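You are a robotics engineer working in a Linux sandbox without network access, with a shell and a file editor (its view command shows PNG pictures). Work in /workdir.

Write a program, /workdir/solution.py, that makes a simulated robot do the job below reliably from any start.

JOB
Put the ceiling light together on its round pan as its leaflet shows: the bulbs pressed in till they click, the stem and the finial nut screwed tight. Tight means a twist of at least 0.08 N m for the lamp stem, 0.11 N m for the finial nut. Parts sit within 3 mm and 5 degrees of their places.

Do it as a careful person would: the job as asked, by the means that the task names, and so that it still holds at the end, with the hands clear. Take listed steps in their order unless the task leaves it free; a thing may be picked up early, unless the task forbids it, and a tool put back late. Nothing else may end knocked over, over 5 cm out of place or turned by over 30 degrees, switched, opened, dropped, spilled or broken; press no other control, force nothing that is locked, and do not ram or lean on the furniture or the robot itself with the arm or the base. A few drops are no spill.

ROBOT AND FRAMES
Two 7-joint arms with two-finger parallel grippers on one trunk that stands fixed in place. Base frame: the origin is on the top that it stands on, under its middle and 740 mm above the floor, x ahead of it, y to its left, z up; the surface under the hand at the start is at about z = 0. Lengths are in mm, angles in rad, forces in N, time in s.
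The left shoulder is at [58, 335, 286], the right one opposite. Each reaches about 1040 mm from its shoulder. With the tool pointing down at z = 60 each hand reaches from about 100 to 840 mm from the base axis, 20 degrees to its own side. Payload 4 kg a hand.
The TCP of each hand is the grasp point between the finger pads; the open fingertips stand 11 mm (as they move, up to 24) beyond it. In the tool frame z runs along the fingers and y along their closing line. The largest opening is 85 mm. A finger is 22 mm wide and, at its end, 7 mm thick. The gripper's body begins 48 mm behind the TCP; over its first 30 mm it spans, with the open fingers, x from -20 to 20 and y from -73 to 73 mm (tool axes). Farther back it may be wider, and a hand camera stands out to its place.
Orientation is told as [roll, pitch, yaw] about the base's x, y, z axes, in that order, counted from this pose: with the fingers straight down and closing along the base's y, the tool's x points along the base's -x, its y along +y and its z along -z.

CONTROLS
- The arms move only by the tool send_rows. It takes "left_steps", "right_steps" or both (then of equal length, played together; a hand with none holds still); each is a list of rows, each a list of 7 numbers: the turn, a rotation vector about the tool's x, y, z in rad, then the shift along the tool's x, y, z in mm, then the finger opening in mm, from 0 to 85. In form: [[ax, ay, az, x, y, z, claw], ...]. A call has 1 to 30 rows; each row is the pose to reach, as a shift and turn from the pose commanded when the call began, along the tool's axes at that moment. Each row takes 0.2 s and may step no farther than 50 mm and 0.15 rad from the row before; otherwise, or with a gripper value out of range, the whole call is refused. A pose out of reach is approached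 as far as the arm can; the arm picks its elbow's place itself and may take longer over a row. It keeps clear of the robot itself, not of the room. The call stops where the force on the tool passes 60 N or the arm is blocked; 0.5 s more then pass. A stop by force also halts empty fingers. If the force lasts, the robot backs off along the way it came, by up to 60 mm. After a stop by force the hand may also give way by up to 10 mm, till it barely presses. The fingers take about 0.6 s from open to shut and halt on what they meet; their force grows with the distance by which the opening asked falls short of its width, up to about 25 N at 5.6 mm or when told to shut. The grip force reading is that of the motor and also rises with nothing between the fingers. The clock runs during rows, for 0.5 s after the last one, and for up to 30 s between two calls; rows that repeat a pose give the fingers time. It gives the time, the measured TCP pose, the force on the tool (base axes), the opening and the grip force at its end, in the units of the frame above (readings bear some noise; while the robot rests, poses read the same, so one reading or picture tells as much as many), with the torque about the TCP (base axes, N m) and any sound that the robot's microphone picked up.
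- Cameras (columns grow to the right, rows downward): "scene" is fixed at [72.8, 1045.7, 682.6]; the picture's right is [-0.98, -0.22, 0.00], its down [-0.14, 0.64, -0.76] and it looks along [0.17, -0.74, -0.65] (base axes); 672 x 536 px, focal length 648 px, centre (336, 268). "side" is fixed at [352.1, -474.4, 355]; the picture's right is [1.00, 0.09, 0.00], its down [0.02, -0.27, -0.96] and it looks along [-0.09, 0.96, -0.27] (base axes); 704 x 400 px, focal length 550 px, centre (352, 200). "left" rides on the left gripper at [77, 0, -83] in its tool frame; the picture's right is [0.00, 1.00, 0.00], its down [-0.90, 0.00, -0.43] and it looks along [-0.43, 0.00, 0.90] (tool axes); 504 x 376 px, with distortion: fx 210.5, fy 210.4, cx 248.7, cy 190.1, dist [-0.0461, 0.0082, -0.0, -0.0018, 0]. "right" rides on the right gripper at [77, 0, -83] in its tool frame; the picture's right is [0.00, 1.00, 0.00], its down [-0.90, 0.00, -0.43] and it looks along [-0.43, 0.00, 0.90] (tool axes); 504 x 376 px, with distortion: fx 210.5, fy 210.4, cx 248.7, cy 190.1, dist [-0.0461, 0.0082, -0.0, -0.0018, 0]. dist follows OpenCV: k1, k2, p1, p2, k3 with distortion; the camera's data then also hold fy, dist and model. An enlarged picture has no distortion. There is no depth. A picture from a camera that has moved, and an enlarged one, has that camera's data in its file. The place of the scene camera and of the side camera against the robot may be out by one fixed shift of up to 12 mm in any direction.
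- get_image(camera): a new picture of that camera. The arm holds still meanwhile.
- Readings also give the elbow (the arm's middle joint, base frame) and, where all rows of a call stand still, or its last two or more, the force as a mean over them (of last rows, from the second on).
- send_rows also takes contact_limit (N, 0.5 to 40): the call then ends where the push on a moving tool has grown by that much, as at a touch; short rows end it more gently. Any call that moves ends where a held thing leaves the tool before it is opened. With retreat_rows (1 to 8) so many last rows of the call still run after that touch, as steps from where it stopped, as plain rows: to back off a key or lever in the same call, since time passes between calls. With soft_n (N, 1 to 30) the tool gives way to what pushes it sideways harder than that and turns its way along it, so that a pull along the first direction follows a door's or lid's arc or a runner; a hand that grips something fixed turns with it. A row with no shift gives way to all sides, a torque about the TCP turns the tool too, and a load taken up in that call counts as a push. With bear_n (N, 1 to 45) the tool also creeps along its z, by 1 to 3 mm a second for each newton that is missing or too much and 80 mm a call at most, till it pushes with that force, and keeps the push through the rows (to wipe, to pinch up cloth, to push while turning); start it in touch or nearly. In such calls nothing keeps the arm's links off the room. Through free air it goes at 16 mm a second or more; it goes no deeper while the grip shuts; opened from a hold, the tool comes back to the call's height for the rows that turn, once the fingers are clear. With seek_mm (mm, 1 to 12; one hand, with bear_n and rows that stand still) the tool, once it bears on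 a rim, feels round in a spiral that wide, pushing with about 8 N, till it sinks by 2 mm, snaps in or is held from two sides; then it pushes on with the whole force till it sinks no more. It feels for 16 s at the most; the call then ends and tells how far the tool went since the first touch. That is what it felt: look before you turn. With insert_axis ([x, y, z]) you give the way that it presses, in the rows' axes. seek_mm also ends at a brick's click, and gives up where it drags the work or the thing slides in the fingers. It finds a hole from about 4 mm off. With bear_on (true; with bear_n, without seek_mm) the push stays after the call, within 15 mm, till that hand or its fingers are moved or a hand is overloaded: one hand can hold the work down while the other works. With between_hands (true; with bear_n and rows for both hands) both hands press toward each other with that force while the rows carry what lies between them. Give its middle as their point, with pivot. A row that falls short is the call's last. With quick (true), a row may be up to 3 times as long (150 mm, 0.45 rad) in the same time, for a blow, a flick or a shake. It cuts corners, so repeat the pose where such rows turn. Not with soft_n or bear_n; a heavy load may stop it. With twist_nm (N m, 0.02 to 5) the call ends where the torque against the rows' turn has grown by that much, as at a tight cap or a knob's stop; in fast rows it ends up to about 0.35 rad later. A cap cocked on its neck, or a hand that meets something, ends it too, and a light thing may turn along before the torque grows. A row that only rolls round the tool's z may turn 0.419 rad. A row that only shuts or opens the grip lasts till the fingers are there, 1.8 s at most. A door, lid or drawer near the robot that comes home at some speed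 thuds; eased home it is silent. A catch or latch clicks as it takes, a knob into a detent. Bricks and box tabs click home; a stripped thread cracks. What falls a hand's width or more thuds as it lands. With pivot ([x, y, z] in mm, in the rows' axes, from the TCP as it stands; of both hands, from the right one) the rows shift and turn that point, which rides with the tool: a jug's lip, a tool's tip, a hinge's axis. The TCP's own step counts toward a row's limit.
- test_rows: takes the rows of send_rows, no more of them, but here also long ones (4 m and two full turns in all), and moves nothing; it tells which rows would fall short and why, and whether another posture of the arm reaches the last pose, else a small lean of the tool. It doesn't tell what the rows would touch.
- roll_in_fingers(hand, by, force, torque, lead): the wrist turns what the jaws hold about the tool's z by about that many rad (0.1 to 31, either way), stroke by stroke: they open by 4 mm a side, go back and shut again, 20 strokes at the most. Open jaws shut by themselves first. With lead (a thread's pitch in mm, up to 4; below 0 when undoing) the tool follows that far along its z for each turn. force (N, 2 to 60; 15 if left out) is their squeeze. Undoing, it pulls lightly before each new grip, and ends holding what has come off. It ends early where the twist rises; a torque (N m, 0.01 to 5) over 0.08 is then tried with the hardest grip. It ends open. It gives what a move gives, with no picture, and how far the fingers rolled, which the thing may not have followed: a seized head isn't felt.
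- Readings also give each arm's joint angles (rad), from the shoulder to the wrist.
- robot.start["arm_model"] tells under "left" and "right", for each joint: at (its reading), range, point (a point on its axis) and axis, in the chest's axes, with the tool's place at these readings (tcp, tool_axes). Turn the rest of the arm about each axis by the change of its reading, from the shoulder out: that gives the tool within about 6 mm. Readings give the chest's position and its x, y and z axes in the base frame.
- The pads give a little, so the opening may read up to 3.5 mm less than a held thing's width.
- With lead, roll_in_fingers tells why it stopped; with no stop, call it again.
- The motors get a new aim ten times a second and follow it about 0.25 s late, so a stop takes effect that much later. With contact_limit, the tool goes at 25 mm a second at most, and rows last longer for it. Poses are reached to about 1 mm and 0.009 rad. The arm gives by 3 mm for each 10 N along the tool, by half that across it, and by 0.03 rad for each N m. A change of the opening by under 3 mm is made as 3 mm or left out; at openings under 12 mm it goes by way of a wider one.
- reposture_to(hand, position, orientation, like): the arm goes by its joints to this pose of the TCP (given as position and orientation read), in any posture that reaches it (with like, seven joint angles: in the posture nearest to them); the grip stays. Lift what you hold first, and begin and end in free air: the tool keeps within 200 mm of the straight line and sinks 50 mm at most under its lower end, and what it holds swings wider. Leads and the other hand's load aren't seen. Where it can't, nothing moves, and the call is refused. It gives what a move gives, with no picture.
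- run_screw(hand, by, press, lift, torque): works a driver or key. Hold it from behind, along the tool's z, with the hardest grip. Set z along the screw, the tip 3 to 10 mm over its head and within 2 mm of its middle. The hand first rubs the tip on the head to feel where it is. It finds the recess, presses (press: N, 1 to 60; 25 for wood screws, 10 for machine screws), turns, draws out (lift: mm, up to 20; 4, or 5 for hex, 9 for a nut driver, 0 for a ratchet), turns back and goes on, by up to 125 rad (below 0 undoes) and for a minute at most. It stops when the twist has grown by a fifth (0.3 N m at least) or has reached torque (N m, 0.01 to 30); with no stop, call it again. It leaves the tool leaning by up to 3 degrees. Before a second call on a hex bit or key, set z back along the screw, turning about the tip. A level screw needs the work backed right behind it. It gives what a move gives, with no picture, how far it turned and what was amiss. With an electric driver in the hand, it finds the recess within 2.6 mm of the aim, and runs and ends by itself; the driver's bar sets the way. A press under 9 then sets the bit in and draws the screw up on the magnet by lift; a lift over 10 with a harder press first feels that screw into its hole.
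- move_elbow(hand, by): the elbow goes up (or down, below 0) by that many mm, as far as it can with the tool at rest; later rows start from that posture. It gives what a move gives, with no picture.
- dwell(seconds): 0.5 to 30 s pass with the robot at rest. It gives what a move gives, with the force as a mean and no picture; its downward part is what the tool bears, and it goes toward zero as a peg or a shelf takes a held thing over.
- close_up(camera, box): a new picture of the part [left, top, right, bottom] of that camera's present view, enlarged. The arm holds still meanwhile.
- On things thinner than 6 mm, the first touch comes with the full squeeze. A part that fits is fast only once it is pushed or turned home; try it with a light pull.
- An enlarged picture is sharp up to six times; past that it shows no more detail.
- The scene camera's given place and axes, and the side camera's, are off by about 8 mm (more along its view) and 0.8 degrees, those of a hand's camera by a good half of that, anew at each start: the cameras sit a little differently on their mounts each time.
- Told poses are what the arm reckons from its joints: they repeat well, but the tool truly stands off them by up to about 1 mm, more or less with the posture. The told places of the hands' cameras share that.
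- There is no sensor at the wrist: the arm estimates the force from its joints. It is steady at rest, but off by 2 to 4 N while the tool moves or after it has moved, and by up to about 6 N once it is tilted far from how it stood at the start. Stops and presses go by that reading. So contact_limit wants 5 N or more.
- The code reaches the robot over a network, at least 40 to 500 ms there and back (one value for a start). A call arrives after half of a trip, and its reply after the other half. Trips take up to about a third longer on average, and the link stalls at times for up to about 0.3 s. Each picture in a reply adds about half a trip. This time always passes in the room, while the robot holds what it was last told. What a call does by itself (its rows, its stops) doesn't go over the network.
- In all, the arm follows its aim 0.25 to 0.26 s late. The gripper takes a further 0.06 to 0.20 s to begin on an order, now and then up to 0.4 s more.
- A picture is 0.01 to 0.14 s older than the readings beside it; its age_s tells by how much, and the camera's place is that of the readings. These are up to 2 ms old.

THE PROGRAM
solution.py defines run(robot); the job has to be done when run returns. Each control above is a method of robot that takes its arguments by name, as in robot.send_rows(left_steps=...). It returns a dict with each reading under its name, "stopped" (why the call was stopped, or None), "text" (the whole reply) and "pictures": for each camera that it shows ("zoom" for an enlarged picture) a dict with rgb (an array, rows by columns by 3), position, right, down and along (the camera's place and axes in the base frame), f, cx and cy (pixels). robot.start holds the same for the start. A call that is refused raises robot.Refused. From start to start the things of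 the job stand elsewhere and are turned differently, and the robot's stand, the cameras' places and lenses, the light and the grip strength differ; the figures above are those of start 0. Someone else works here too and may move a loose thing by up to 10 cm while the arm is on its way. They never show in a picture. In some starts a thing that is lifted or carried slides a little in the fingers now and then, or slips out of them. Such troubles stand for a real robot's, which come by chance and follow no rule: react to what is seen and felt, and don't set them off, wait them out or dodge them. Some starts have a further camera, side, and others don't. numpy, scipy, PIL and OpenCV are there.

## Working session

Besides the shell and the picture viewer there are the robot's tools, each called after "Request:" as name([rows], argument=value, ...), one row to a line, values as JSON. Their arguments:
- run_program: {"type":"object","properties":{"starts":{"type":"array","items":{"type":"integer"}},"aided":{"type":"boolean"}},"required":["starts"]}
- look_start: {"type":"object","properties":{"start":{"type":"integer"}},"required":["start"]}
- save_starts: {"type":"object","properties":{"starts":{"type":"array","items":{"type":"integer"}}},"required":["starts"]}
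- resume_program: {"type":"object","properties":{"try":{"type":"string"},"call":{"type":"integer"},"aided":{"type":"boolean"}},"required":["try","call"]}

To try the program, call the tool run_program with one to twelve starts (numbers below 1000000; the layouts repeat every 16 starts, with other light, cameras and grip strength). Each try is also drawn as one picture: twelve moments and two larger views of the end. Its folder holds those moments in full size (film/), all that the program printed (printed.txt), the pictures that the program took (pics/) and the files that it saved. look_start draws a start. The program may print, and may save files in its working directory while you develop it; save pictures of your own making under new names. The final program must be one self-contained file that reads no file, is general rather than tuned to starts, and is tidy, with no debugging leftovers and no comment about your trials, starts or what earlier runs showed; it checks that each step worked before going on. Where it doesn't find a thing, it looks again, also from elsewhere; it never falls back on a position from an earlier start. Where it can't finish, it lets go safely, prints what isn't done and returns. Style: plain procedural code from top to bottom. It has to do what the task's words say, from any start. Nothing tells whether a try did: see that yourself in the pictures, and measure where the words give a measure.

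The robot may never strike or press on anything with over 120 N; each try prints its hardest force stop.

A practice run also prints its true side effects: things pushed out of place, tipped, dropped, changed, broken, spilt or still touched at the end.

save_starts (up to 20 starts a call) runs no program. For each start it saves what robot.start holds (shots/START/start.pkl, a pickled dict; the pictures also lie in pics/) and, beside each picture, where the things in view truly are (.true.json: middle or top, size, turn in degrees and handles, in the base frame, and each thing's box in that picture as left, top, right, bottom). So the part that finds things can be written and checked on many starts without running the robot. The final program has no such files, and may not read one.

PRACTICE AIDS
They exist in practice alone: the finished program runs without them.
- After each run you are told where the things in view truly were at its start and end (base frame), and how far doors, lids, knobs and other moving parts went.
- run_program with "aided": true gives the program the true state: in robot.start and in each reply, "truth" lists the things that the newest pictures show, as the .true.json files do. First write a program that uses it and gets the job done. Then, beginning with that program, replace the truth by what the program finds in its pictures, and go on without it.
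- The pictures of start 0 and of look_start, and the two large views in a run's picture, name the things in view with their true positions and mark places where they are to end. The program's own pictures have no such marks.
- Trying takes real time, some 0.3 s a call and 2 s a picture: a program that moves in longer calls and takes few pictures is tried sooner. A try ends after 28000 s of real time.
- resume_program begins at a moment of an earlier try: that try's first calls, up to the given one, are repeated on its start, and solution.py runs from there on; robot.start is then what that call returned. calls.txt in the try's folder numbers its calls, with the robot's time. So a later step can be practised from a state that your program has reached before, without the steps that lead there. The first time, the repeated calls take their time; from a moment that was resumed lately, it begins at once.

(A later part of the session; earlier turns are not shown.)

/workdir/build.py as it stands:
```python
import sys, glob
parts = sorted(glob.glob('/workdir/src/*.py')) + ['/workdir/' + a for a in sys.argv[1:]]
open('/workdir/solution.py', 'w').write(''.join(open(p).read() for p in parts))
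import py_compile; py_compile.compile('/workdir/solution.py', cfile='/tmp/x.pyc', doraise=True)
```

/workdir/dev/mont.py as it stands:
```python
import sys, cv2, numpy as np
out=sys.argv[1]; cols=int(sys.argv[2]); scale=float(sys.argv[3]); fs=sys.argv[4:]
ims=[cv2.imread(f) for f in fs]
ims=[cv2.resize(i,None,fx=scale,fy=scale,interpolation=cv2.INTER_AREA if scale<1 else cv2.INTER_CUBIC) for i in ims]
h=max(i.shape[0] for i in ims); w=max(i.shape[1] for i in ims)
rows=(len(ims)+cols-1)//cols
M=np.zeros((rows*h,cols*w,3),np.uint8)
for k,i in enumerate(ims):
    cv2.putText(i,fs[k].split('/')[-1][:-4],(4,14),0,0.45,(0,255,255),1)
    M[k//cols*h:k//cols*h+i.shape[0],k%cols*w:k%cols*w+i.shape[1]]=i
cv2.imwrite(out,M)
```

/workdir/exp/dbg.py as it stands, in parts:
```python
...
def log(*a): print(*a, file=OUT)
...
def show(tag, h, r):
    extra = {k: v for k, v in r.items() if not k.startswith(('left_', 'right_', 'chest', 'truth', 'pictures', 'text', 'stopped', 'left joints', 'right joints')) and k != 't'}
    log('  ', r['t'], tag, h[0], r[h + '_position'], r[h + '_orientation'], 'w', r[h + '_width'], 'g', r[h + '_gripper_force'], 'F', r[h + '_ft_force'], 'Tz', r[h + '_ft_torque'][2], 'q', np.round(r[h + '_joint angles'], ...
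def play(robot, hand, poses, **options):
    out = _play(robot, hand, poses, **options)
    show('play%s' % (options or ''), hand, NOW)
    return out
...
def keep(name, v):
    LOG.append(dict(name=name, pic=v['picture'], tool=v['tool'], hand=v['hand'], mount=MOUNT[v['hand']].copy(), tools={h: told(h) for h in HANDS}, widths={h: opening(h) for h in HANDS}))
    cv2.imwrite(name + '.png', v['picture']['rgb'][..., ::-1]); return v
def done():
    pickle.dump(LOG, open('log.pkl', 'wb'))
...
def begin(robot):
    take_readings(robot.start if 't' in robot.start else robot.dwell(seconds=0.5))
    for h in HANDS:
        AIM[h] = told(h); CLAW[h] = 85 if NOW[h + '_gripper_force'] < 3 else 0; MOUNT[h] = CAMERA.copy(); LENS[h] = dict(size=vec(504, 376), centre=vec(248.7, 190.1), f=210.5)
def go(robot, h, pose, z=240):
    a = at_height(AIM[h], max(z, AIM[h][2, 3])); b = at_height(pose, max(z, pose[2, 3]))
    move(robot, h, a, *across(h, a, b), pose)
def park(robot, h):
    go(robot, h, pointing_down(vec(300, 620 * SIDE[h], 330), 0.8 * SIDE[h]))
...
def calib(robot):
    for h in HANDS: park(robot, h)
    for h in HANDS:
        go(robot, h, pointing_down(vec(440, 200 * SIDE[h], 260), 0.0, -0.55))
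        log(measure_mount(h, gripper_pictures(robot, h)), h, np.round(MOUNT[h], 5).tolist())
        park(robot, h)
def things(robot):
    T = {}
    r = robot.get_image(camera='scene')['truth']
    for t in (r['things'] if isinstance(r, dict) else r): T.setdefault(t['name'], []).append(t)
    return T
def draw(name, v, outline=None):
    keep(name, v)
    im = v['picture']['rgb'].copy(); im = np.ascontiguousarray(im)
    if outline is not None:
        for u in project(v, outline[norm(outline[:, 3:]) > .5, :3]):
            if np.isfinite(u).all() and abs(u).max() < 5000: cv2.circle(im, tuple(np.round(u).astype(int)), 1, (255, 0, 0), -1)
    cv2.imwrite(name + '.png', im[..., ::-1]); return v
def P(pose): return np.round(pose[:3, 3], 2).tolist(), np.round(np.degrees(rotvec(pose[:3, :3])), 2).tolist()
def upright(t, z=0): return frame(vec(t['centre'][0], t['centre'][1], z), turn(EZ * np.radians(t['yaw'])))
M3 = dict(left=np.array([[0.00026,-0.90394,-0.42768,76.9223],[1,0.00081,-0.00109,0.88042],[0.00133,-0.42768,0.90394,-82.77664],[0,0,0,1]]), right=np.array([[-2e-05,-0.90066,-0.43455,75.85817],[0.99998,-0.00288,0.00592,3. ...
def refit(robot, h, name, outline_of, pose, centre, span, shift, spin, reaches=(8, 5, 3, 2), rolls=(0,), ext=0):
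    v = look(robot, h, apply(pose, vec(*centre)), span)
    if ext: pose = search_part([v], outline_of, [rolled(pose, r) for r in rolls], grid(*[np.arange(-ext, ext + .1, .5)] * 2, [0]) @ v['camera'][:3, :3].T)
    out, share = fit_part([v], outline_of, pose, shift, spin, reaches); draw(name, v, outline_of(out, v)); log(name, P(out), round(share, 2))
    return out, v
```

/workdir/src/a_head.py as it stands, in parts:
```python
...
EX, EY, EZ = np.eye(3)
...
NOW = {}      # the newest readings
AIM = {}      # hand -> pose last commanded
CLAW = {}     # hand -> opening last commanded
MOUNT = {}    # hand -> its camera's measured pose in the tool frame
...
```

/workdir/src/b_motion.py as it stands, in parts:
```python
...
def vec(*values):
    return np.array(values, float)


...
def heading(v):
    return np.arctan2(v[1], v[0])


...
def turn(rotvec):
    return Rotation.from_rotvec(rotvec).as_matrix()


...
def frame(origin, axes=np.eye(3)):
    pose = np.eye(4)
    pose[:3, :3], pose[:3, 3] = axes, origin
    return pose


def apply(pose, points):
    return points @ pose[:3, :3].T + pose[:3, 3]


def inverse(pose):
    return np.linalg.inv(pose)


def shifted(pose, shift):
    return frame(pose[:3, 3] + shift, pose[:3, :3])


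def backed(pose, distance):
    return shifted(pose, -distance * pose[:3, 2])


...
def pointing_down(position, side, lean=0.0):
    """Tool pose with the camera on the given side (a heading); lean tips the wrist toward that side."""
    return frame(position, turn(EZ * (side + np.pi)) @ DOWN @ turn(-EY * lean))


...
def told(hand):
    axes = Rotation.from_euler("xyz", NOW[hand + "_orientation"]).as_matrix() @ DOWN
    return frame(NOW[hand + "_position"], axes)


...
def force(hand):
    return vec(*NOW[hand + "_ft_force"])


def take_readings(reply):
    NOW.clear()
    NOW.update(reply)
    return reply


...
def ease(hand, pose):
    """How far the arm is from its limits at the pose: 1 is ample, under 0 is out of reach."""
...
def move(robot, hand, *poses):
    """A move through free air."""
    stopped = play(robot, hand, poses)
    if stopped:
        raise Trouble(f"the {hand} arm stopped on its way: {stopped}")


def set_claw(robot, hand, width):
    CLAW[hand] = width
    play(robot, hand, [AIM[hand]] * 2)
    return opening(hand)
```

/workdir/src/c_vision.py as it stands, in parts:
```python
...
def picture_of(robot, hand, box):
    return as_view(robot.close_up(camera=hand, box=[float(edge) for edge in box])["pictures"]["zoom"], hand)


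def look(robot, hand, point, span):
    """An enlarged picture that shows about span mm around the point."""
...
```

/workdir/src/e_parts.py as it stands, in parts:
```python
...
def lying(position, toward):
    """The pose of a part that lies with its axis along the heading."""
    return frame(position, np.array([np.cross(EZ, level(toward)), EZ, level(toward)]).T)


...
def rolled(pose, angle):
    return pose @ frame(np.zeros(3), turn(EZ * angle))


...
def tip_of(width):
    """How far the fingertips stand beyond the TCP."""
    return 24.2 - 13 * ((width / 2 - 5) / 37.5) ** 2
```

```bash
cd /workdir
cat > exp/e12.py <<'EOF'
def run(robot):
    begin(robot); MOUNT.update(M3); T = things(robot); h, o = 'left', 'right'; CLAW[h] = 34
    pan = frame(vec(305.37, 10.15, -0.5), turn(EZ * np.radians(-92.45)))
    move(robot, h, backed(AIM[h], 70)); set_claw(robot, h, 85)
    go(robot, h, pointing_down(pan[:3, 3] + 170 * EZ, -0.9), 170)
    draw('tip', look(robot, h, pan[:3, 3] + 138 * EZ, 30)); draw('tipw', look(robot, h, pan[:3, 3] + 70 * EZ, 150))
    dome = upright(T['dome shade'][0])
    go(robot, h, pointing_down(dome[:3, 3] + 180 * EZ, -0.9), 180)
    dome, v = refit(robot, h, 'dome', dome_outline, dome, (0, 0, 118), 60, (2, 2, 2), (0.002, 0.002, 0), ext=3)
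    draw('domew', look(robot, h, dome[:3, 3] + 60 * EZ, 220))
    G = pointing_down(apply(dome, 123 * EZ), -0.9); set_claw(robot, h, 55); play(robot, h, [G], contact_limit=6)
    log(set_claw(robot, h, 0)); rel = inverse(G) @ dome; move(robot, h, backed(AIM[h], 160))
    held, v = refit(robot, h, 'dheld', dome_outline, AIM[h] @ rel, (0, 0, 118), 60, (2, 2, 2), (0.002, 0.002, 0), ext=3)
    log('rel', P(rel)); rel = inverse(v['tool']) @ held; log('rel', P(rel))
    draw('dheldw', look(robot, h, held[:3, 3] + 60 * EZ, 220))
    seat = frame(pan[:3, 3], held[:3, :3])
    go(robot, h, shifted(seat, 160 * EZ) @ inverse(rel), 280)
    move(robot, h, shifted(seat, 55 * EZ) @ inverse(rel)); draw('d55', look(robot, h, held[:3, 3] * 0 + pan[:3, 3] + 100 * EZ, 220))
    play(robot, h, [shifted(seat, 0 * EZ) @ inverse(rel)], contact_limit=6); log('dome at', P(told(h) @ rel))
    draw('ddown', look(robot, h, pan[:3, 3] + 125 * EZ, 60))
    set_claw(robot, h, 55); move(robot, h, backed(AIM[h], 50))
    dome, v = refit(robot, h, 'don', dome_outline, shifted(seat, 8 * EZ), (0, 0, 118), 60, (2, 2, 3), (0.002, 0.002, 0), ext=3)
    # ring
    ring = upright(T['trim ring'][0]); side = -2.2
    go(robot, h, pointing_down(ring[:3, 3] + 90 * EZ, side), 180)
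    ring, v = refit(robot, h, 'ring', ring_outline, ring, (0, 0, 7), 60, (2, 2, 2), (0.002, 0.002, 0), ext=3)
    set_claw(robot, h, 52)
    G = pointing_down(ring[:3, 3] * vec(1, 1, 0) + (tip_of(42) + 1) * EZ, side); move(robot, h, backed(G, 15)); play(robot, h, [G], contact_limit=6)
    log(set_claw(robot, h, 0)); rel = inverse(G) @ ring; move(robot, h, backed(AIM[h], 50))
    held, v = refit(robot, h, 'rheld', ring_outline, AIM[h] @ rel, (0, 0, 7), 60, (2, 2, 2), (0.05, 0.05, 0), ext=3)
    log('rel', P(rel)); rel = inverse(v['tool']) @ held; log('rel', P(rel))
    seat = frame(pan[:3, 3], turn(EZ * (heading(held[:3, 0]) + 1.3)))
    go(robot, h, shifted(seat, 158 * EZ) @ inverse(rel), 185); draw('r158', look(robot, h, pan[:3, 3] + 145 * EZ, 60))
    move(robot, h, shifted(seat, 143 * EZ) @ inverse(rel)); draw('r143', look(robot, h, pan[:3, 3] + 145 * EZ, 60))
    play(robot, h, [shifted(seat, 120 * EZ) @ inverse(rel)], contact_limit=6); log('ring at', P(told(h) @ rel))
    set_claw(robot, h, 55); move(robot, h, backed(AIM[h], 40))
    ring, v = refit(robot, h, 'ron', ring_outline, shifted(seat, 126 * EZ), (0, 0, 7), 60, (2, 2, 3), (0.002, 0.002, 0), ext=3)
    done()
EOF
python3 build.py exp/dbg.py exp/e12.py
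```

```text
(no output)
```

Request:
resume_program(try="015_start3", call=98, aided=true)

```text
start 3: the program ran to its end; ended at 297 s after 39 calls; force stops 0; side effects: none; picture: runs/017_start3/film.png
truly, at the start (base frame, mm): lamp pan middle [305.0, 10.0, 15.0], turned -90.0 degrees; reflector middle [247.0, -223.0, 20.0], turned -16.0 degrees; dome shade middle [384.0, 291.0, 59.0], turned -177.0 degrees; trim ring middle [477.0, 119.0, 4.0], turned -113.0 degrees; light bulb middle [465.0, -106.0, 11.0], turned 38.0 degrees; light bulb middle [382.0, -358.0, 11.0], turned -110.0 degrees; light bulb middle [368.0, -152.0, 11.0], turned 169.0 degrees; lamp stem middle [473.0, 1.0, 68.0], turned -97.0 degrees; finial nut middle [395.0, 148.0, 13.0], turned 59.0 degrees; leaflet middle [616.0, -1.0, 133.0], turned -90.0 degrees; stem block middle [473.0, 1.0, 13.0], turned -97.0 degrees; bulb block middle [420.0, -190.0, 9.0], turned -90.0 degrees; sign post middle [355.0, -420.0, 47.0], turned -90.0 degrees; ball cap middle [270.0, -425.0, 18.0], turned -90.0 degrees
truly, at the end (base frame, mm): lamp pan middle [306.0, 10.0, 15.0], turned -93.0 degrees; reflector middle [305.0, 10.0, 28.0], turned -93.0 degrees; dome shade middle [305.0, 10.0, 67.0], turned -177.0 degrees; trim ring middle [305.0, 10.0, 130.0], turned -40.0 degrees; light bulb middle [465.0, -106.0, 11.0], turned 38.0 degrees; light bulb middle [382.0, -358.0, 11.0], turned -110.0 degrees; light bulb middle [263.0, 12.0, 50.0], turned -93.0 degrees; lamp stem middle [306.0, 10.0, 78.0], turned -35.0 degrees; finial nut middle [395.0, 148.0, 13.0], turned 59.0 degrees; stem block middle [473.0, 1.0, 13.0], turned -97.0 degrees; bulb block middle [420.0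, -190.0, 9.0], turned -90.0 degrees; five tile middle [359.0, -612.0, 38.0], turned -90.0 degrees; dollar tile middle [359.0, -664.0, 38.0], turned -90.0 degrees; nine tile middle [359.0, -560.0, 38.0], turned -90.0 degrees; two tile middle [359.0, -716.0, 38.0], turned -90.0 degrees; zero tile middle [359.0, -508.0, 38.0], turned -90.0 degrees
```

```bash
cd /workdir; cut -c1-220 runs/017_start3/log.txt; cd runs/017_start3; python3 ../../dev/mont.py ../../view/a.png 4 0.95 tip.png tipw.png dome.png domew.png dheld.png dheldw.png d55.png ddown.png don.png ring.png rheld.png r158.png r143.png ron.png
```

```text
   246.8 play l [304.2, 10.8, 168.7] [-0.005, -0.014, 0.054] w 33.2 g 0.0 F [0.9, 0.6, -1.0] Tz -0.1 q [-0.9, 1.9, 0.5, 1.0, 1.6] el 646  
   248.3 play l [304.0, 10.4, 168.6] [-0.003, -0.012, 0.054] w 84.8 g 0.0 F [0.5, 0.4, -0.4] Tz -0.06 q [-0.9, 1.9, 0.5, 1.0, 1.6] el 646  
   253.0 play l [305.3, 10.4, 169.8] [-0.002, 0.0, 2.241] w 84.8 g 0.1 F [0.6, -0.9, -0.5] Tz -0.05 q [-0.4, 1.9, 0.2, 0.9, -0.2] el 672  
   256.5 play l [384.1, 291.7, 179.8] [0.0, 0.005, 2.237] w 84.8 g 0.1 F [-0.6, -1.9, 0.1] Tz 0.07 q [-0.2, 2.1, 0.1, 0.8, 0.7] el 695  
dome ([383.4, 290.97, -0.49], [0.01, -0.02, -177.0]) 0.98
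   258.5 play l [384.1, 291.2, 179.9] [-0.002, 0.005, 2.237] w 54.8 g 0.1 F [-0.6, -1.8, 0.1] Tz 0.06 q [-0.2, 2.1, 0.1, 0.8, 0.7] el 695  
   261.5 play{'contact_limit': 6} l [382.9, 291.1, 122.0] [-0.002, 0.003, 2.237] w 54.8 g 0.0 F [-0.2, 0.7, -0.2] Tz -0.02 q [-0.2, 2.2, 0.1, 0.6, 0.7] el 683  
   263.3 play l [382.9, 291.0, 122.0] [-0.002, 0.005, 2.236] w 38.8 g 27.8 F [0.5, 0.2, -0.8] Tz -0.01 q [-0.2, 2.2, 0.1, 0.6, 0.7] el 683  
38.8
   264.8 play l [382.9, 291.3, 282.5] [-0.002, 0.005, 2.237] w 38.8 g 27.6 F [-0.2, -0.2, -1.4] Tz -0.01 q [-0.2, 1.9, 0.0, 1.2, 0.8] el 705  
dheld ([383.3, 291.03, 160.57], [-0.04, -0.03, -177.0]) 0.95
rel ([0.03, 0.01, 123.0], [-82.51, -159.97, 0.02])
rel ([0.06, -0.07, 122.06], [82.73, 159.58, 0.22])
   268.3 play l [304.3, 10.5, 281.2] [0.003, 0.012, 2.238] w 38.8 g 28.2 F [-0.3, 0.7, -2.1] Tz 0.05 q [-0.5, 1.6, 0.1, 1.2, -0.2] el 690  
   269.6 play l [304.7, 11.3, 176.5] [0.003, 0.009, 2.239] w 38.8 g 27.9 F [0.7, -0.1, -1.3] Tz -0.04 q [-0.5, 1.8, 0.2, 0.9, -0.2] el 672  
   272.9 play{'contact_limit': 6} l [304.6, 10.3, 129.8] [-0.002, 0.009, 2.24] w 38.8 g 27.3 F [0.1, -0.8, -2.1] Tz 0.0 q [-0.4, 1.9, 0.3, 0.8, -0.3] el 658 stopped in row 2 (left hand): the force on the tool changed by 
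dome at ([305.57, 9.59, 7.75], [0.37, -0.17, -176.85])
   274.6 play l [304.6, 10.7, 129.6] [-0.002, 0.009, 2.24] w 55.6 g 0.1 F [0.2, -0.8, -0.8] Tz -0.03 q [-0.4, 1.9, 0.3, 0.8, -0.3] el 659  
   275.7 play l [304.5, 11.4, 180.5] [-0.002, 0.01, 2.24] w 55.6 g 0.1 F [-0.5, 0.5, -0.4] Tz -0.02 q [-0.5, 1.8, 0.2, 0.9, -0.2] el 674  
don ([304.77, 10.6, 7.4], [-0.03, -0.05, -177.0]) 0.86
   280.3 play l [477.5, 119.0, 89.5] [0.007, 0.005, 0.937] w 55.6 g 0.1 F [-0.1, 0.3, 0.3] Tz 0.0 q [-0.7, 1.7, 0.6, 0.9, 1.3] el 597  
ring ([476.48, 118.94, -0.12], [-0.01, -0.0, -113.0]) 0.9
   281.7 play l [477.3, 119.1, 89.6] [0.003, 0.005, 0.939] w 52.4 g 0.0 F [0.1, 0.4, 0.3] Tz -0.02 q [-0.7, 1.7, 0.6, 0.9, 1.3] el 598  
   282.8 play l [476.8, 119.0, 36.9] [0.005, 0.005, 0.937] w 52.4 g 0.1 F [1.1, -0.6, 0.2] Tz -0.02 q [-0.6, 1.8, 0.6, 0.8, 1.2] el 572  
   284.0 play{'contact_limit': 6} l [476.6, 119.4, 21.6] [0.005, 0.005, 0.939] w 52.4 g 0.0 F [0.7, -0.2, 0.4] Tz 0.02 q [-0.6, 1.8, 0.6, 0.7, 1.2] el 565  
   285.8 play l [476.5, 119.4, 22.4] [0.003, 0.005, 0.939] w 41.6 g 27.9 F [0.8, 0.0, 0.1] Tz 0.02 q [-0.6, 1.8, 0.6, 0.7, 1.2] el 565  
41.6
   286.9 play l [476.3, 120.1, 72.9] [0.002, 0.003, 0.939] w 41.6 g 27.8 F [0.8, 1.0, -1.6] Tz -0.1 q [-0.6, 1.7, 0.6, 0.8, 1.2] el 590  
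rheld ([476.2, 119.85, 50.78], [0.02, -0.2, -113.0]) 0.92
rel ([-0.0, 0.0, 22.95], [178.83, -20.46, -0.02])
rel ([0.15, -0.03, 21.96], [-178.49, 20.59, -0.42])
   291.7 play l [305.3, 11.4, 179.4] [0.005, 0.005, 2.231] w 41.6 g 27.8 F [0.9, 0.3, -0.2] Tz -0.02 q [-0.4, 1.8, 0.2, 0.9, -0.2] el 673  
   292.9 play l [305.8, 11.2, 164.8] [0.005, 0.004, 2.241] w 41.6 g 27.2 F [0.2, -0.1, 0.6] Tz -0.05 q [-0.4, 1.9, 0.2, 0.9, -0.2] el 668  
   294.8 play{'contact_limit': 6} l [305.1, 11.2, 152.7] [0.005, 0.005, 2.239] w 41.6 g 27.5 F [0.2, -0.2, 0.0] Tz -0.05 q [-0.4, 1.9, 0.2, 0.9, -0.2] el 666 stopped in row 1 (left hand): the force on the tool changed by
ring at ([305.2, 10.95, 130.74], [0.01, 0.01, -38.56])
   296.1 play l [305.1, 11.2, 152.6] [0.005, 0.004, 2.239] w 54.8 g 0.1 F [0.1, -0.1, 0.1] Tz -0.05 q [-0.4, 1.9, 0.2, 0.9, -0.2] el 666  
   296.9 play l [305.3, 10.7, 193.3] [0.005, 0.007, 2.24] w 54.8 g 0.0 F [0.3, 0.4, 0.9] Tz -0.03 q [-0.5, 1.8, 0.2, 1.0, -0.2] el 677  
ron ([305.01, 10.64, 125.95], [-0.01, -0.01, -38.52]) 0.77
```

View /workdir/view/a.png

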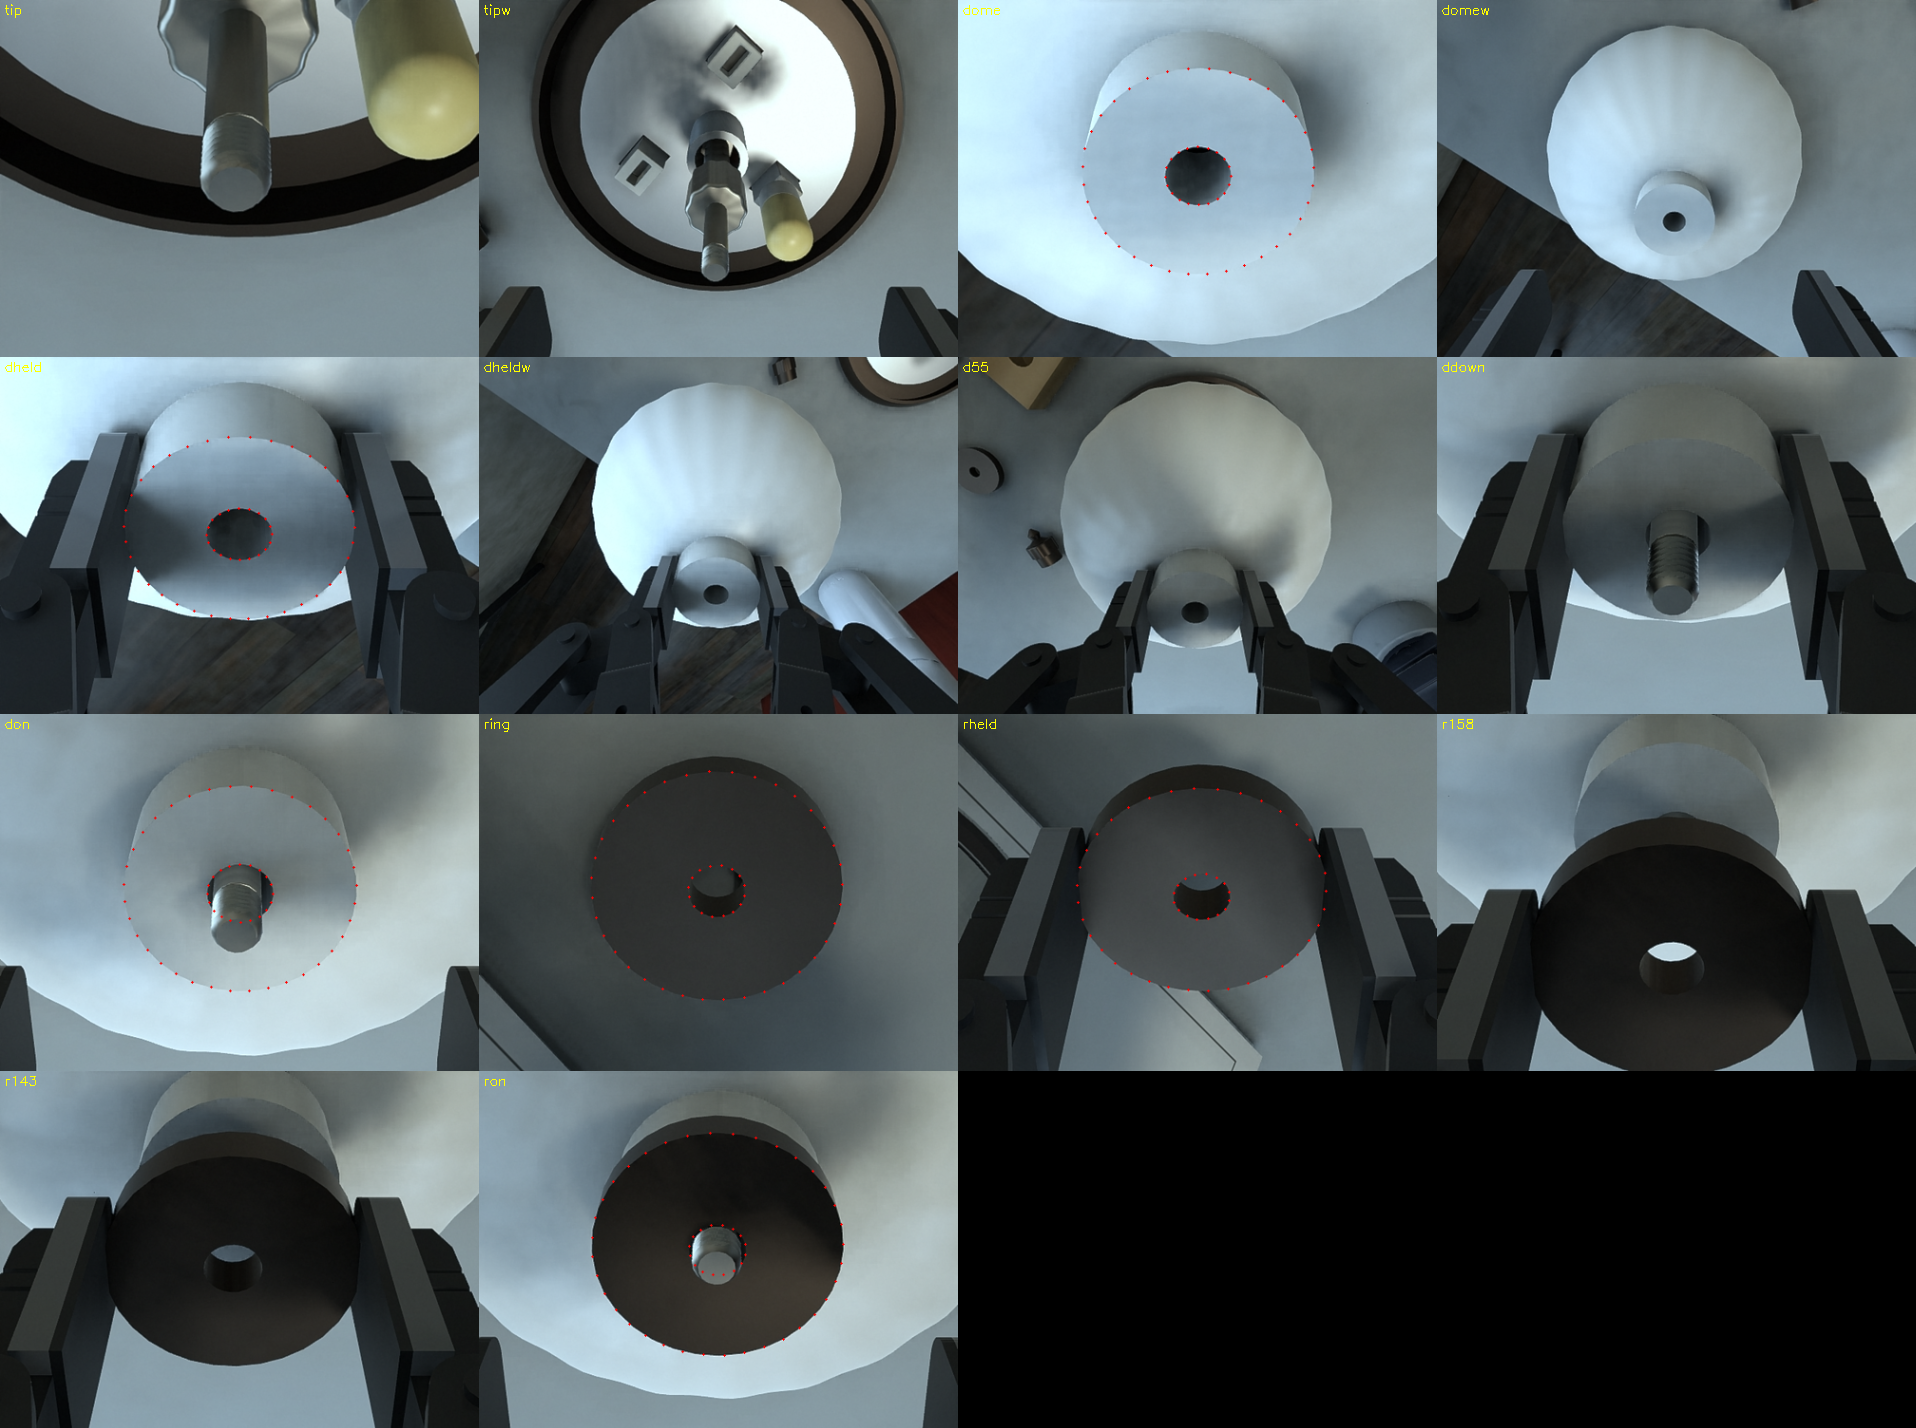

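```bash
cd /workdir
tail -3 runs/017_start3/calls.txt
cat > exp/e13.py <<'EOF'
def run(robot):
    begin(robot); MOUNT.update(M3); T = things(robot); g, t = 'left', 'right'; CLAW[g] = 55
    pan = frame(vec(305.1, 10.4, -0.5), turn(EZ * np.radians(-92.45)))
    b = T['finial nut'][0]; top = np.radians(b['yaw'] - 90); log(b)
    fin = lying(vec(*b['centre'][:2], 12.5), top) @ frame(-19.7 * EZ)
    def grasp(fin): return pointing_down(apply(fin, -2 * EZ) * vec(1, 1, 0) + (tip_of(23) + 2.5) * EZ, heading(fin[:3, 2]))
    log(ease(g, grasp(fin)), ease(g, rolled(grasp(fin), np.pi)))
    go(robot, g, backed(grasp(fin), 70), 190)
    fin, v = refit(robot, g, 'lying', finial_outline, fin, (0, 0, 20), 60, (2, 0.3, 2), (0.02, 0.05, 0), ext=4)
    set_claw(robot, g, 34)
    G = grasp(fin); move(robot, g, backed(G, 20)); play(robot, g, [G], contact_limit=6)
    log(set_claw(robot, g, 0)); rel = inverse(AIM[g]) @ fin
    move(robot, g, backed(AIM[g], 70))
    held, v = refit(robot, g, 'held', finial_outline, AIM[g] @ rel, (0, 0, 20), 50, (0.5, 2, 2), (0.03, 0.01, 0), ext=2)
    log('rel', P(rel)); log('rel', P(inverse(v['tool']) @ held))
    G = pointing_down(vec(380, 0, 240), -np.pi / 2, -np.pi / 4); go(robot, g, G, 230)
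    held = AIM[g] @ rel
    zt = -held[:3, 2]; yt = AIM[g][:3, 1] * -1; xt = np.cross(yt, zt)
    if xt[2] < 0: xt, yt = -xt, -yt
    take = frame(apply(held, (11.5 + tip_of(25)) * EZ), np.array([xt, yt, zt]).T); log('ease', ease(t, take), ease(g, G))
    go(robot, t, backed(take, 70), 230); set_claw(robot, t, 40)
    seen, v = refit(robot, t, 'meet', finial_outline, held, (0, 0, 20), 50, (2, 2, 2), (0.005, 0.005, 0), ext=3)
    log('cross', P(inverse(held) @ seen))
    move(robot, t, backed(take, 30)); draw('near', look(robot, t, apply(held, 20 * EZ), 70))
    play(robot, t, [take], contact_limit=6)
    draw('at', look(robot, t, apply(held, 20 * EZ), 70)); draw('atg', look(robot, g, apply(held, 20 * EZ), 70))
    log(set_claw(robot, t, 0), force(g), force(t)); trel = inverse(AIM[t]) @ held
    set_claw(robot, g, 45); move(robot, g, backed(AIM[g], 60))
    own, v = refit(robot, t, 'own', finial_outline, AIM[t] @ trel, (0, 0, 20), 50, (2, 1, 2), (0.01, 0.03, 0), ext=3)
    log('trel', P(trel)); log('trel', P(inverse(v['tool']) @ own))
    move(robot, g, AIM[g] @ frame(vec(-120, 0, 0)))
    oth, v = refit(robot, g, 'oth', finial_outline, own, (0, 0, 15), 50, (2, 2, 2), (0.01, 0.03, 0), ext=4)
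    log('cross', P(inverse(own) @ oth))
    park(robot, g)
    go(robot, t, pointing_down(pan[:3, 3] + (160 + 35.5) * EZ, 0.7), 230); draw('over', look(robot, t, pan[:3, 3] + 145 * EZ, 60))
    play(robot, t, [shifted(AIM[t], -35 * EZ)], contact_limit=6); draw('down', look(robot, t, pan[:3, 3] + 145 * EZ, 60))
    for k in range(3):
        take_readings(robot.roll_in_fingers(hand=t, by=12.0, force=20, torque=0.18, lead=1.5)); show('roll', t, NOW); AIM[t] = told(t)
        draw(f'r{k}', look(robot, t, pan[:3, 3] + 145 * EZ, 60)); T = things(robot); log(T.get('finial nut'), T.get('lamp pan'))
    done()
EOF
python3 build.py exp/dbg.py exp/e13.py
```

```text
135 296.1 s send_rows
136 296.9 s send_rows
137 297.1 s close_up
```

Request:
resume_program(try="017_start3", call=136, aided=true)

```text
start 3: the program ran to its end; ended at 499 s after 40 calls; force stops 0; side effects: none; picture: runs/018_start3/film.png
truly, at the start (base frame, mm): lamp pan middle [305.0, 10.0, 15.0], turned -90.0 degrees; reflector middle [247.0, -223.0, 20.0], turned -16.0 degrees; dome shade middle [384.0, 291.0, 59.0], turned -177.0 degrees; trim ring middle [477.0, 119.0, 4.0], turned -113.0 degrees; light bulb middle [465.0, -106.0, 11.0], turned 38.0 degrees; light bulb middle [382.0, -358.0, 11.0], turned -110.0 degrees; light bulb middle [368.0, -152.0, 11.0], turned 169.0 degrees; lamp stem middle [473.0, 1.0, 68.0], turned -97.0 degrees; finial nut middle [395.0, 148.0, 13.0], turned 59.0 degrees; leaflet middle [616.0, -1.0, 133.0], turned -90.0 degrees; stem block middle [473.0, 1.0, 13.0], turned -97.0 degrees; bulb block middle [420.0, -190.0, 9.0], turned -90.0 degrees; sign post middle [355.0, -420.0, 47.0], turned -90.0 degrees; ball cap middle [270.0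, -425.0, 18.0], turned -90.0 degrees
truly, at the end (base frame, mm): lamp pan middle [304.0, 9.0, 15.0], turned -94.0 degrees; reflector middle [304.0, 9.0, 28.0], turned -94.0 degrees; dome shade middle [304.0, 9.0, 67.0], turned -178.0 degrees; trim ring middle [304.0, 9.0, 130.0], turned -41.0 degrees; light bulb middle [465.0, -106.0, 11.0], turned 38.0 degrees; light bulb middle [382.0, -358.0, 11.0], turned -110.0 degrees; light bulb middle [261.0, 12.0, 50.0], turned -94.0 degrees; lamp stem middle [304.0, 9.0, 79.0], turned -36.0 degrees; finial nut middle [304.0, 9.0, 153.0], turned -43.0 degrees; stem block middle [473.0, 1.0, 13.0], turned -97.0 degrees; bulb block middle [420.0, -190.0, 9.0], turned -90.0 degrees; leaflet middle [616.0, -1.0, 133.0], turned -90.0 degrees
```

```bash
cd /workdir; cut -c1-320 runs/018_start3/log.txt; cd runs/018_start3; python3 ../../dev/mont.py ../../view/a.png 4 0.95 lying.png held.png meet.png near.png at.png atg.png own.png oth.png over.png down.png r0.png r2.png
```

```text
{'name': 'finial nut', 'centre': [395.0, 148.0, 13.0], 'size': [27.0, 25.0, 39.0], 'yaw': 59.0, 'tilt': 90, 'foot_top_z': [0.0, 25.0]}
0.7428456753126303 -0.32599240639053695
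   299.7 play l [377.0, 159.8, 95.7] [0.002, -0.009, 2.601] w 54.8 g 0.1 F [0.2, 0.4, 0.9] Tz 0.08 q [-0.3, 2.1, 0.2, 0.6, -0.1] el 661  
lying ([377.65, 159.03, 9.3], [81.58, 45.96, 45.7]) 0.69
   301.4 play l [376.5, 159.6, 95.7] [0.0, -0.005, 2.6] w 33.6 g 0.0 F [0.2, 0.3, 0.9] Tz 0.0 q [-0.3, 2.1, 0.2, 0.6, -0.2] el 662  
   302.5 play l [375.2, 161.2, 45.5] [0.0, -0.007, 2.601] w 33.6 g 0.0 F [-0.3, 0.4, 0.2] Tz 0.04 q [-0.2, 2.1, 0.3, 0.5, -0.2] el 638  
   303.9 play{'contact_limit': 6} l [375.7, 160.7, 25.6] [0.0, -0.007, 2.592] w 33.6 g 0.2 F [0.4, 0.2, 0.0] Tz -0.01 q [-0.2, 2.1, 0.3, 0.4, -0.2] el 625  
   305.4 play l [375.7, 160.7, 25.5] [0.0, -0.005, 2.592] w 22.8 g 27.9 F [0.4, 0.4, 0.0] Tz -0.02 q [-0.2, 2.1, 0.3, 0.4, -0.2] el 625  
22.8
   306.5 play l [376.0, 160.5, 95.9] [0.0, -0.005, 2.592] w 22.8 g 27.6 F [-0.3, 0.7, -0.8] Tz -0.11 q [-0.3, 2.1, 0.2, 0.6, -0.1] el 662  
held ([377.48, 159.92, 79.67], [84.17, 46.49, 44.14]) 0.62
rel ([2.0, 0.0, 17.01], [-69.05, 69.05, -69.43])
rel ([1.77, -0.1, 15.75], [-67.63, 66.88, -69.84])
   311.0 play l [380.1, 0.7, 239.4] [0.005, 0.785, 1.572] w 22.8 g 27.8 F [0.0, -1.3, -1.2] Tz 0.1 q [-0.9, 2.1, -0.7, 0.5, 1.7] el 664  
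ease 1.0 1.0
   318.5 play r [379.3, -88.6, 303.3] [-0.002, 0.792, -1.569] w 84.8 g 0.0 F [-0.6, -0.9, 0.3] Tz -0.06 q [-0.7, 2.0, -0.8, 1.0, 1.9] el 697  
   320.0 play r [379.4, -88.6, 303.3] [-0.002, 0.792, -1.569] w 40.0 g 0.2 F [-0.7, -0.9, 0.3] Tz -0.06 q [-0.7, 2.0, -0.8, 1.0, 1.9] el 698  
meet ([378.44, -12.0, 234.83], [45.37, 1.85, 0.77]) 0.48
cross ([-1.56, 4.89, 2.8], [0.06, 1.95, -0.0])
   321.2 play r [379.1, -59.5, 275.3] [-0.005, 0.794, -1.569] w 40.0 g 0.0 F [-1.2, -1.8, 0.5] Tz -0.18 q [-0.7, 2.1, -0.8, 0.8, 1.9] el 691  
   323.4 play{'contact_limit': 6} r [379.2, -37.8, 254.1] [-0.003, 0.793, -1.569] w 40.0 g 0.0 F [-0.6, -2.4, -0.7] Tz -0.05 q [-0.7, 2.1, -0.8, 0.7, 1.9] el 683  
   325.4 play r [379.5, -38.6, 254.4] [0.0, 0.792, -1.569] w 26.4 g 27.9 F [0.3, -2.3, 0.0] Tz -0.12 q [-0.7, 2.1, -0.8, 0.7, 1.9] el 684  
26.4 [-1.3 -1.  -1.5] [ 0.3 -2.3  0. ]
   326.9 play l [380.8, 0.7, 239.6] [0.007, 0.784, 1.572] w 44.8 g 0.0 F [-0.4, -1.5, -1.0] Tz -0.01 q [-0.9, 2.1, -0.7, 0.5, 1.7] el 664  
   327.9 play l [380.9, 42.6, 281.2] [0.004, 0.784, 1.573] w 44.4 g 0.1 F [-0.5, -1.9, -1.0] Tz -0.03 q [-1.0, 2.0, -0.7, 0.7, 1.7] el 683  
own ([378.83, -12.83, 235.17], [41.83, -1.1, -0.46]) 0.56
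trel ([-0.0, 0.0, 35.18], [127.28, 127.28, -0.0])
trel ([4.82, 0.46, 31.78], [124.71, 124.88, 2.2])
   329.6 play l [380.6, 127.5, 196.8] [0.005, 0.789, 1.572] w 44.4 g 0.0 F [-0.8, -1.0, -0.7] Tz -0.05 q [-0.9, 2.2, -0.6, 0.6, 2.0] el 648  
oth ([379.65, -12.84, 231.63], [41.83, -1.13, -0.47]) 0.08
cross ([0.76, -2.36, -2.65], [-0.0, -0.03, -0.0])
   337.8 play l [300.8, 619.5, 330.0] [-0.005, -0.002, -2.337] w 44.8 g 0.1 F [1.0, -0.5, 0.5] Tz -0.02 q [-0.2, 1.6, 0.0, 1.4, 0.0] el 701  
   342.0 play r [304.2, 10.7, 195.3] [-0.004, 0.002, -2.438] w 26.4 g 27.9 F [1.2, -1.7, -0.4] Tz 0.03 q [-0.3, 1.8, 0.1, 1.0, -0.4] el 674  
   344.2 play{'contact_limit': 6} r [305.3, 10.9, 174.5] [-0.005, 0.002, -2.438] w 26.4 g 27.3 F [1.6, -2.9, 2.2] Tz 0.13 q [-0.3, 1.8, 0.1, 0.9, -0.4] el 669 stopped in row 1 (right hand): the force on the tool changed by as much as was asked; the commanded pose now lies on the row's line, as far along as the tool got
   394.8 roll r [304.1, 9.0, 171.6] [-0.003, -0.005, 1.269] w 39.2 g 0.0 F [-0.3, -3.3, -0.4] Tz 0.01 q [0.7, 1.8, -0.3, 1.0, -2.5] el 661  {'fingers rolled': 12.008, 'strokes': 5}
[{'name': 'finial nut', 'centre': [304.0, 9.0, 157.0], 'size': [27.0, 25.0, 39.0], 'yaw': -17.0, 'tilt': 0, 'foot_top_z': [138.0, 177.0]}] [{'name': 'lamp pan', 'centre': [304.0, 9.0, 15.0], 'size': [200.0, 200.0, 30.0], 'yaw': -93.0, 'tilt': 0, 'foot_top_z': [0.0, 30.0]}]
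   455.4 roll r [304.0, 8.7, 170.7] [-0.017, 0.006, 1.834] w 39.2 g 0.1 F [0.2, -2.3, 1.5] Tz 0.06 q [0.7, 1.8, -0.4, 1.0, -1.9] el 659  {'fingers rolled': 12.008, 'strokes': 5}
[{'name': 'finial nut', 'centre': [304.0, 9.0, 155.0], 'size': [27.0, 25.0, 39.0], 'yaw': 15.0, 'tilt': 0, 'foot_top_z': [135.0, 174.0]}] [{'name': 'lamp pan', 'centre': [304.0, 9.0, 15.0], 'size': [200.0, 200.0, 30.0], 'yaw': -93.0, 'tilt': 0, 'foot_top_z': [0.0, 30.0]}]
   498.9 roll r [304.0, 8.5, 170.5] [-0.025, 0.004, 1.787] w 39.2 g 0.0 F [0.1, -0.9, 1.4] Tz 0.03 q [0.8, 1.9, -0.4, 1.0, -1.9] el 656 the twist at the wrist rose to the torque asked for {'fingers rolled': 6.737, 'strokes': 5}
[{'name': 'finial nut', 'centre': [304.0, 9.0, 153.0], 'size': [27.0, 25.0, 39.0], 'yaw': -43.0, 'tilt': 0, 'foot_top_z': [134.0, 173.0]}] [{'name': 'lamp pan', 'centre': [304.0, 9.0, 15.0], 'size': [200.0, 200.0, 30.0], 'yaw': -94.0, 'tilt': 0, 'foot_top_z': [0.0, 30.0]}]
```

View /workdir/view/a.png

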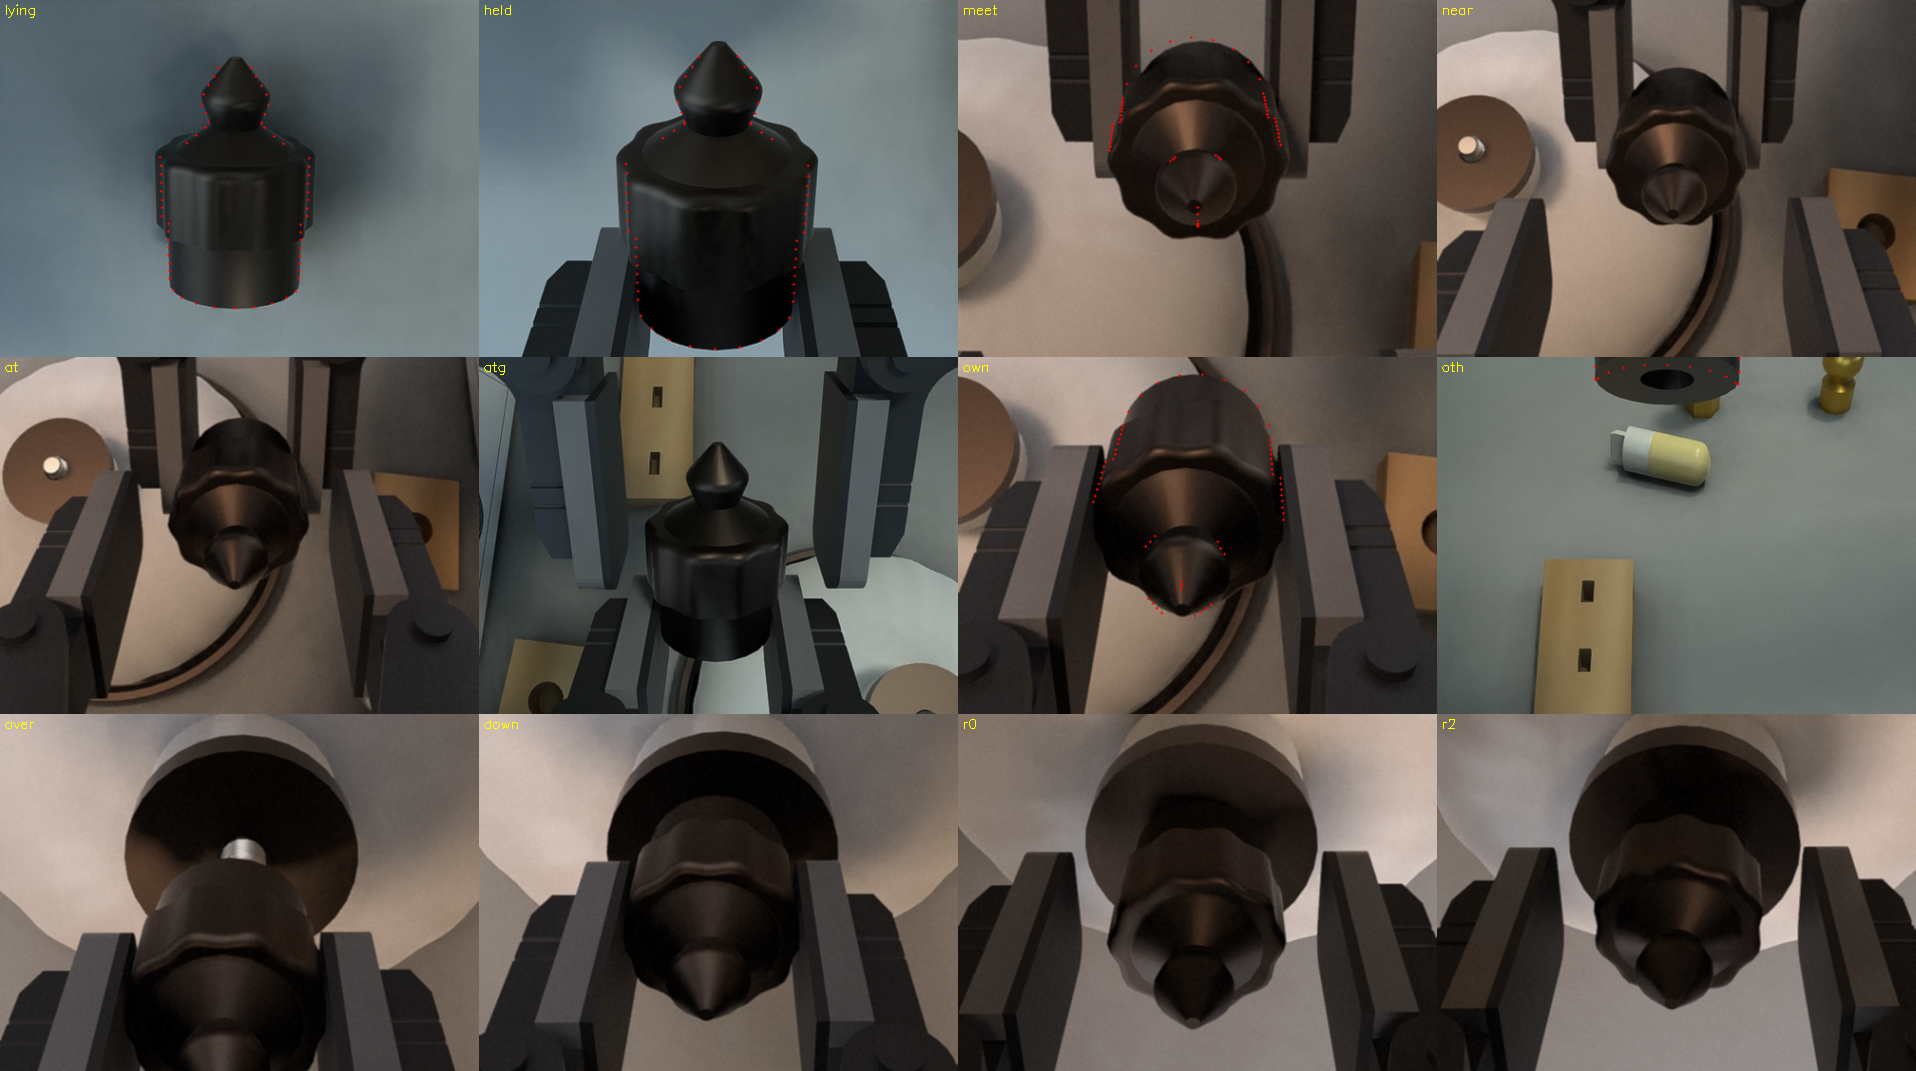

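```bash
cd /workdir
cat > exp/e14.py <<'EOF'
def run(robot):
    begin(robot); calib(robot); k = 0
    for h, ys in (('left', (680, 450, 225, 0)), ('right', (-680, -450, -225))):
        for x, y in [(260, y) for y in ys] + [(480, y) for y in ys[::-1]]:
            go(robot, h, pointing_down(vec(x, y, 300), 0.0), 300)
            for box in ((0, 0, 306, 228), (198, 0, 504, 228)):
                keep(f's{k:02d}', picture_of(robot, h, box)); k += 1
        park(robot, h)
    done()
EOF
python3 build.py exp/dbg.py exp/e14.py
```

```text
(no output)
```

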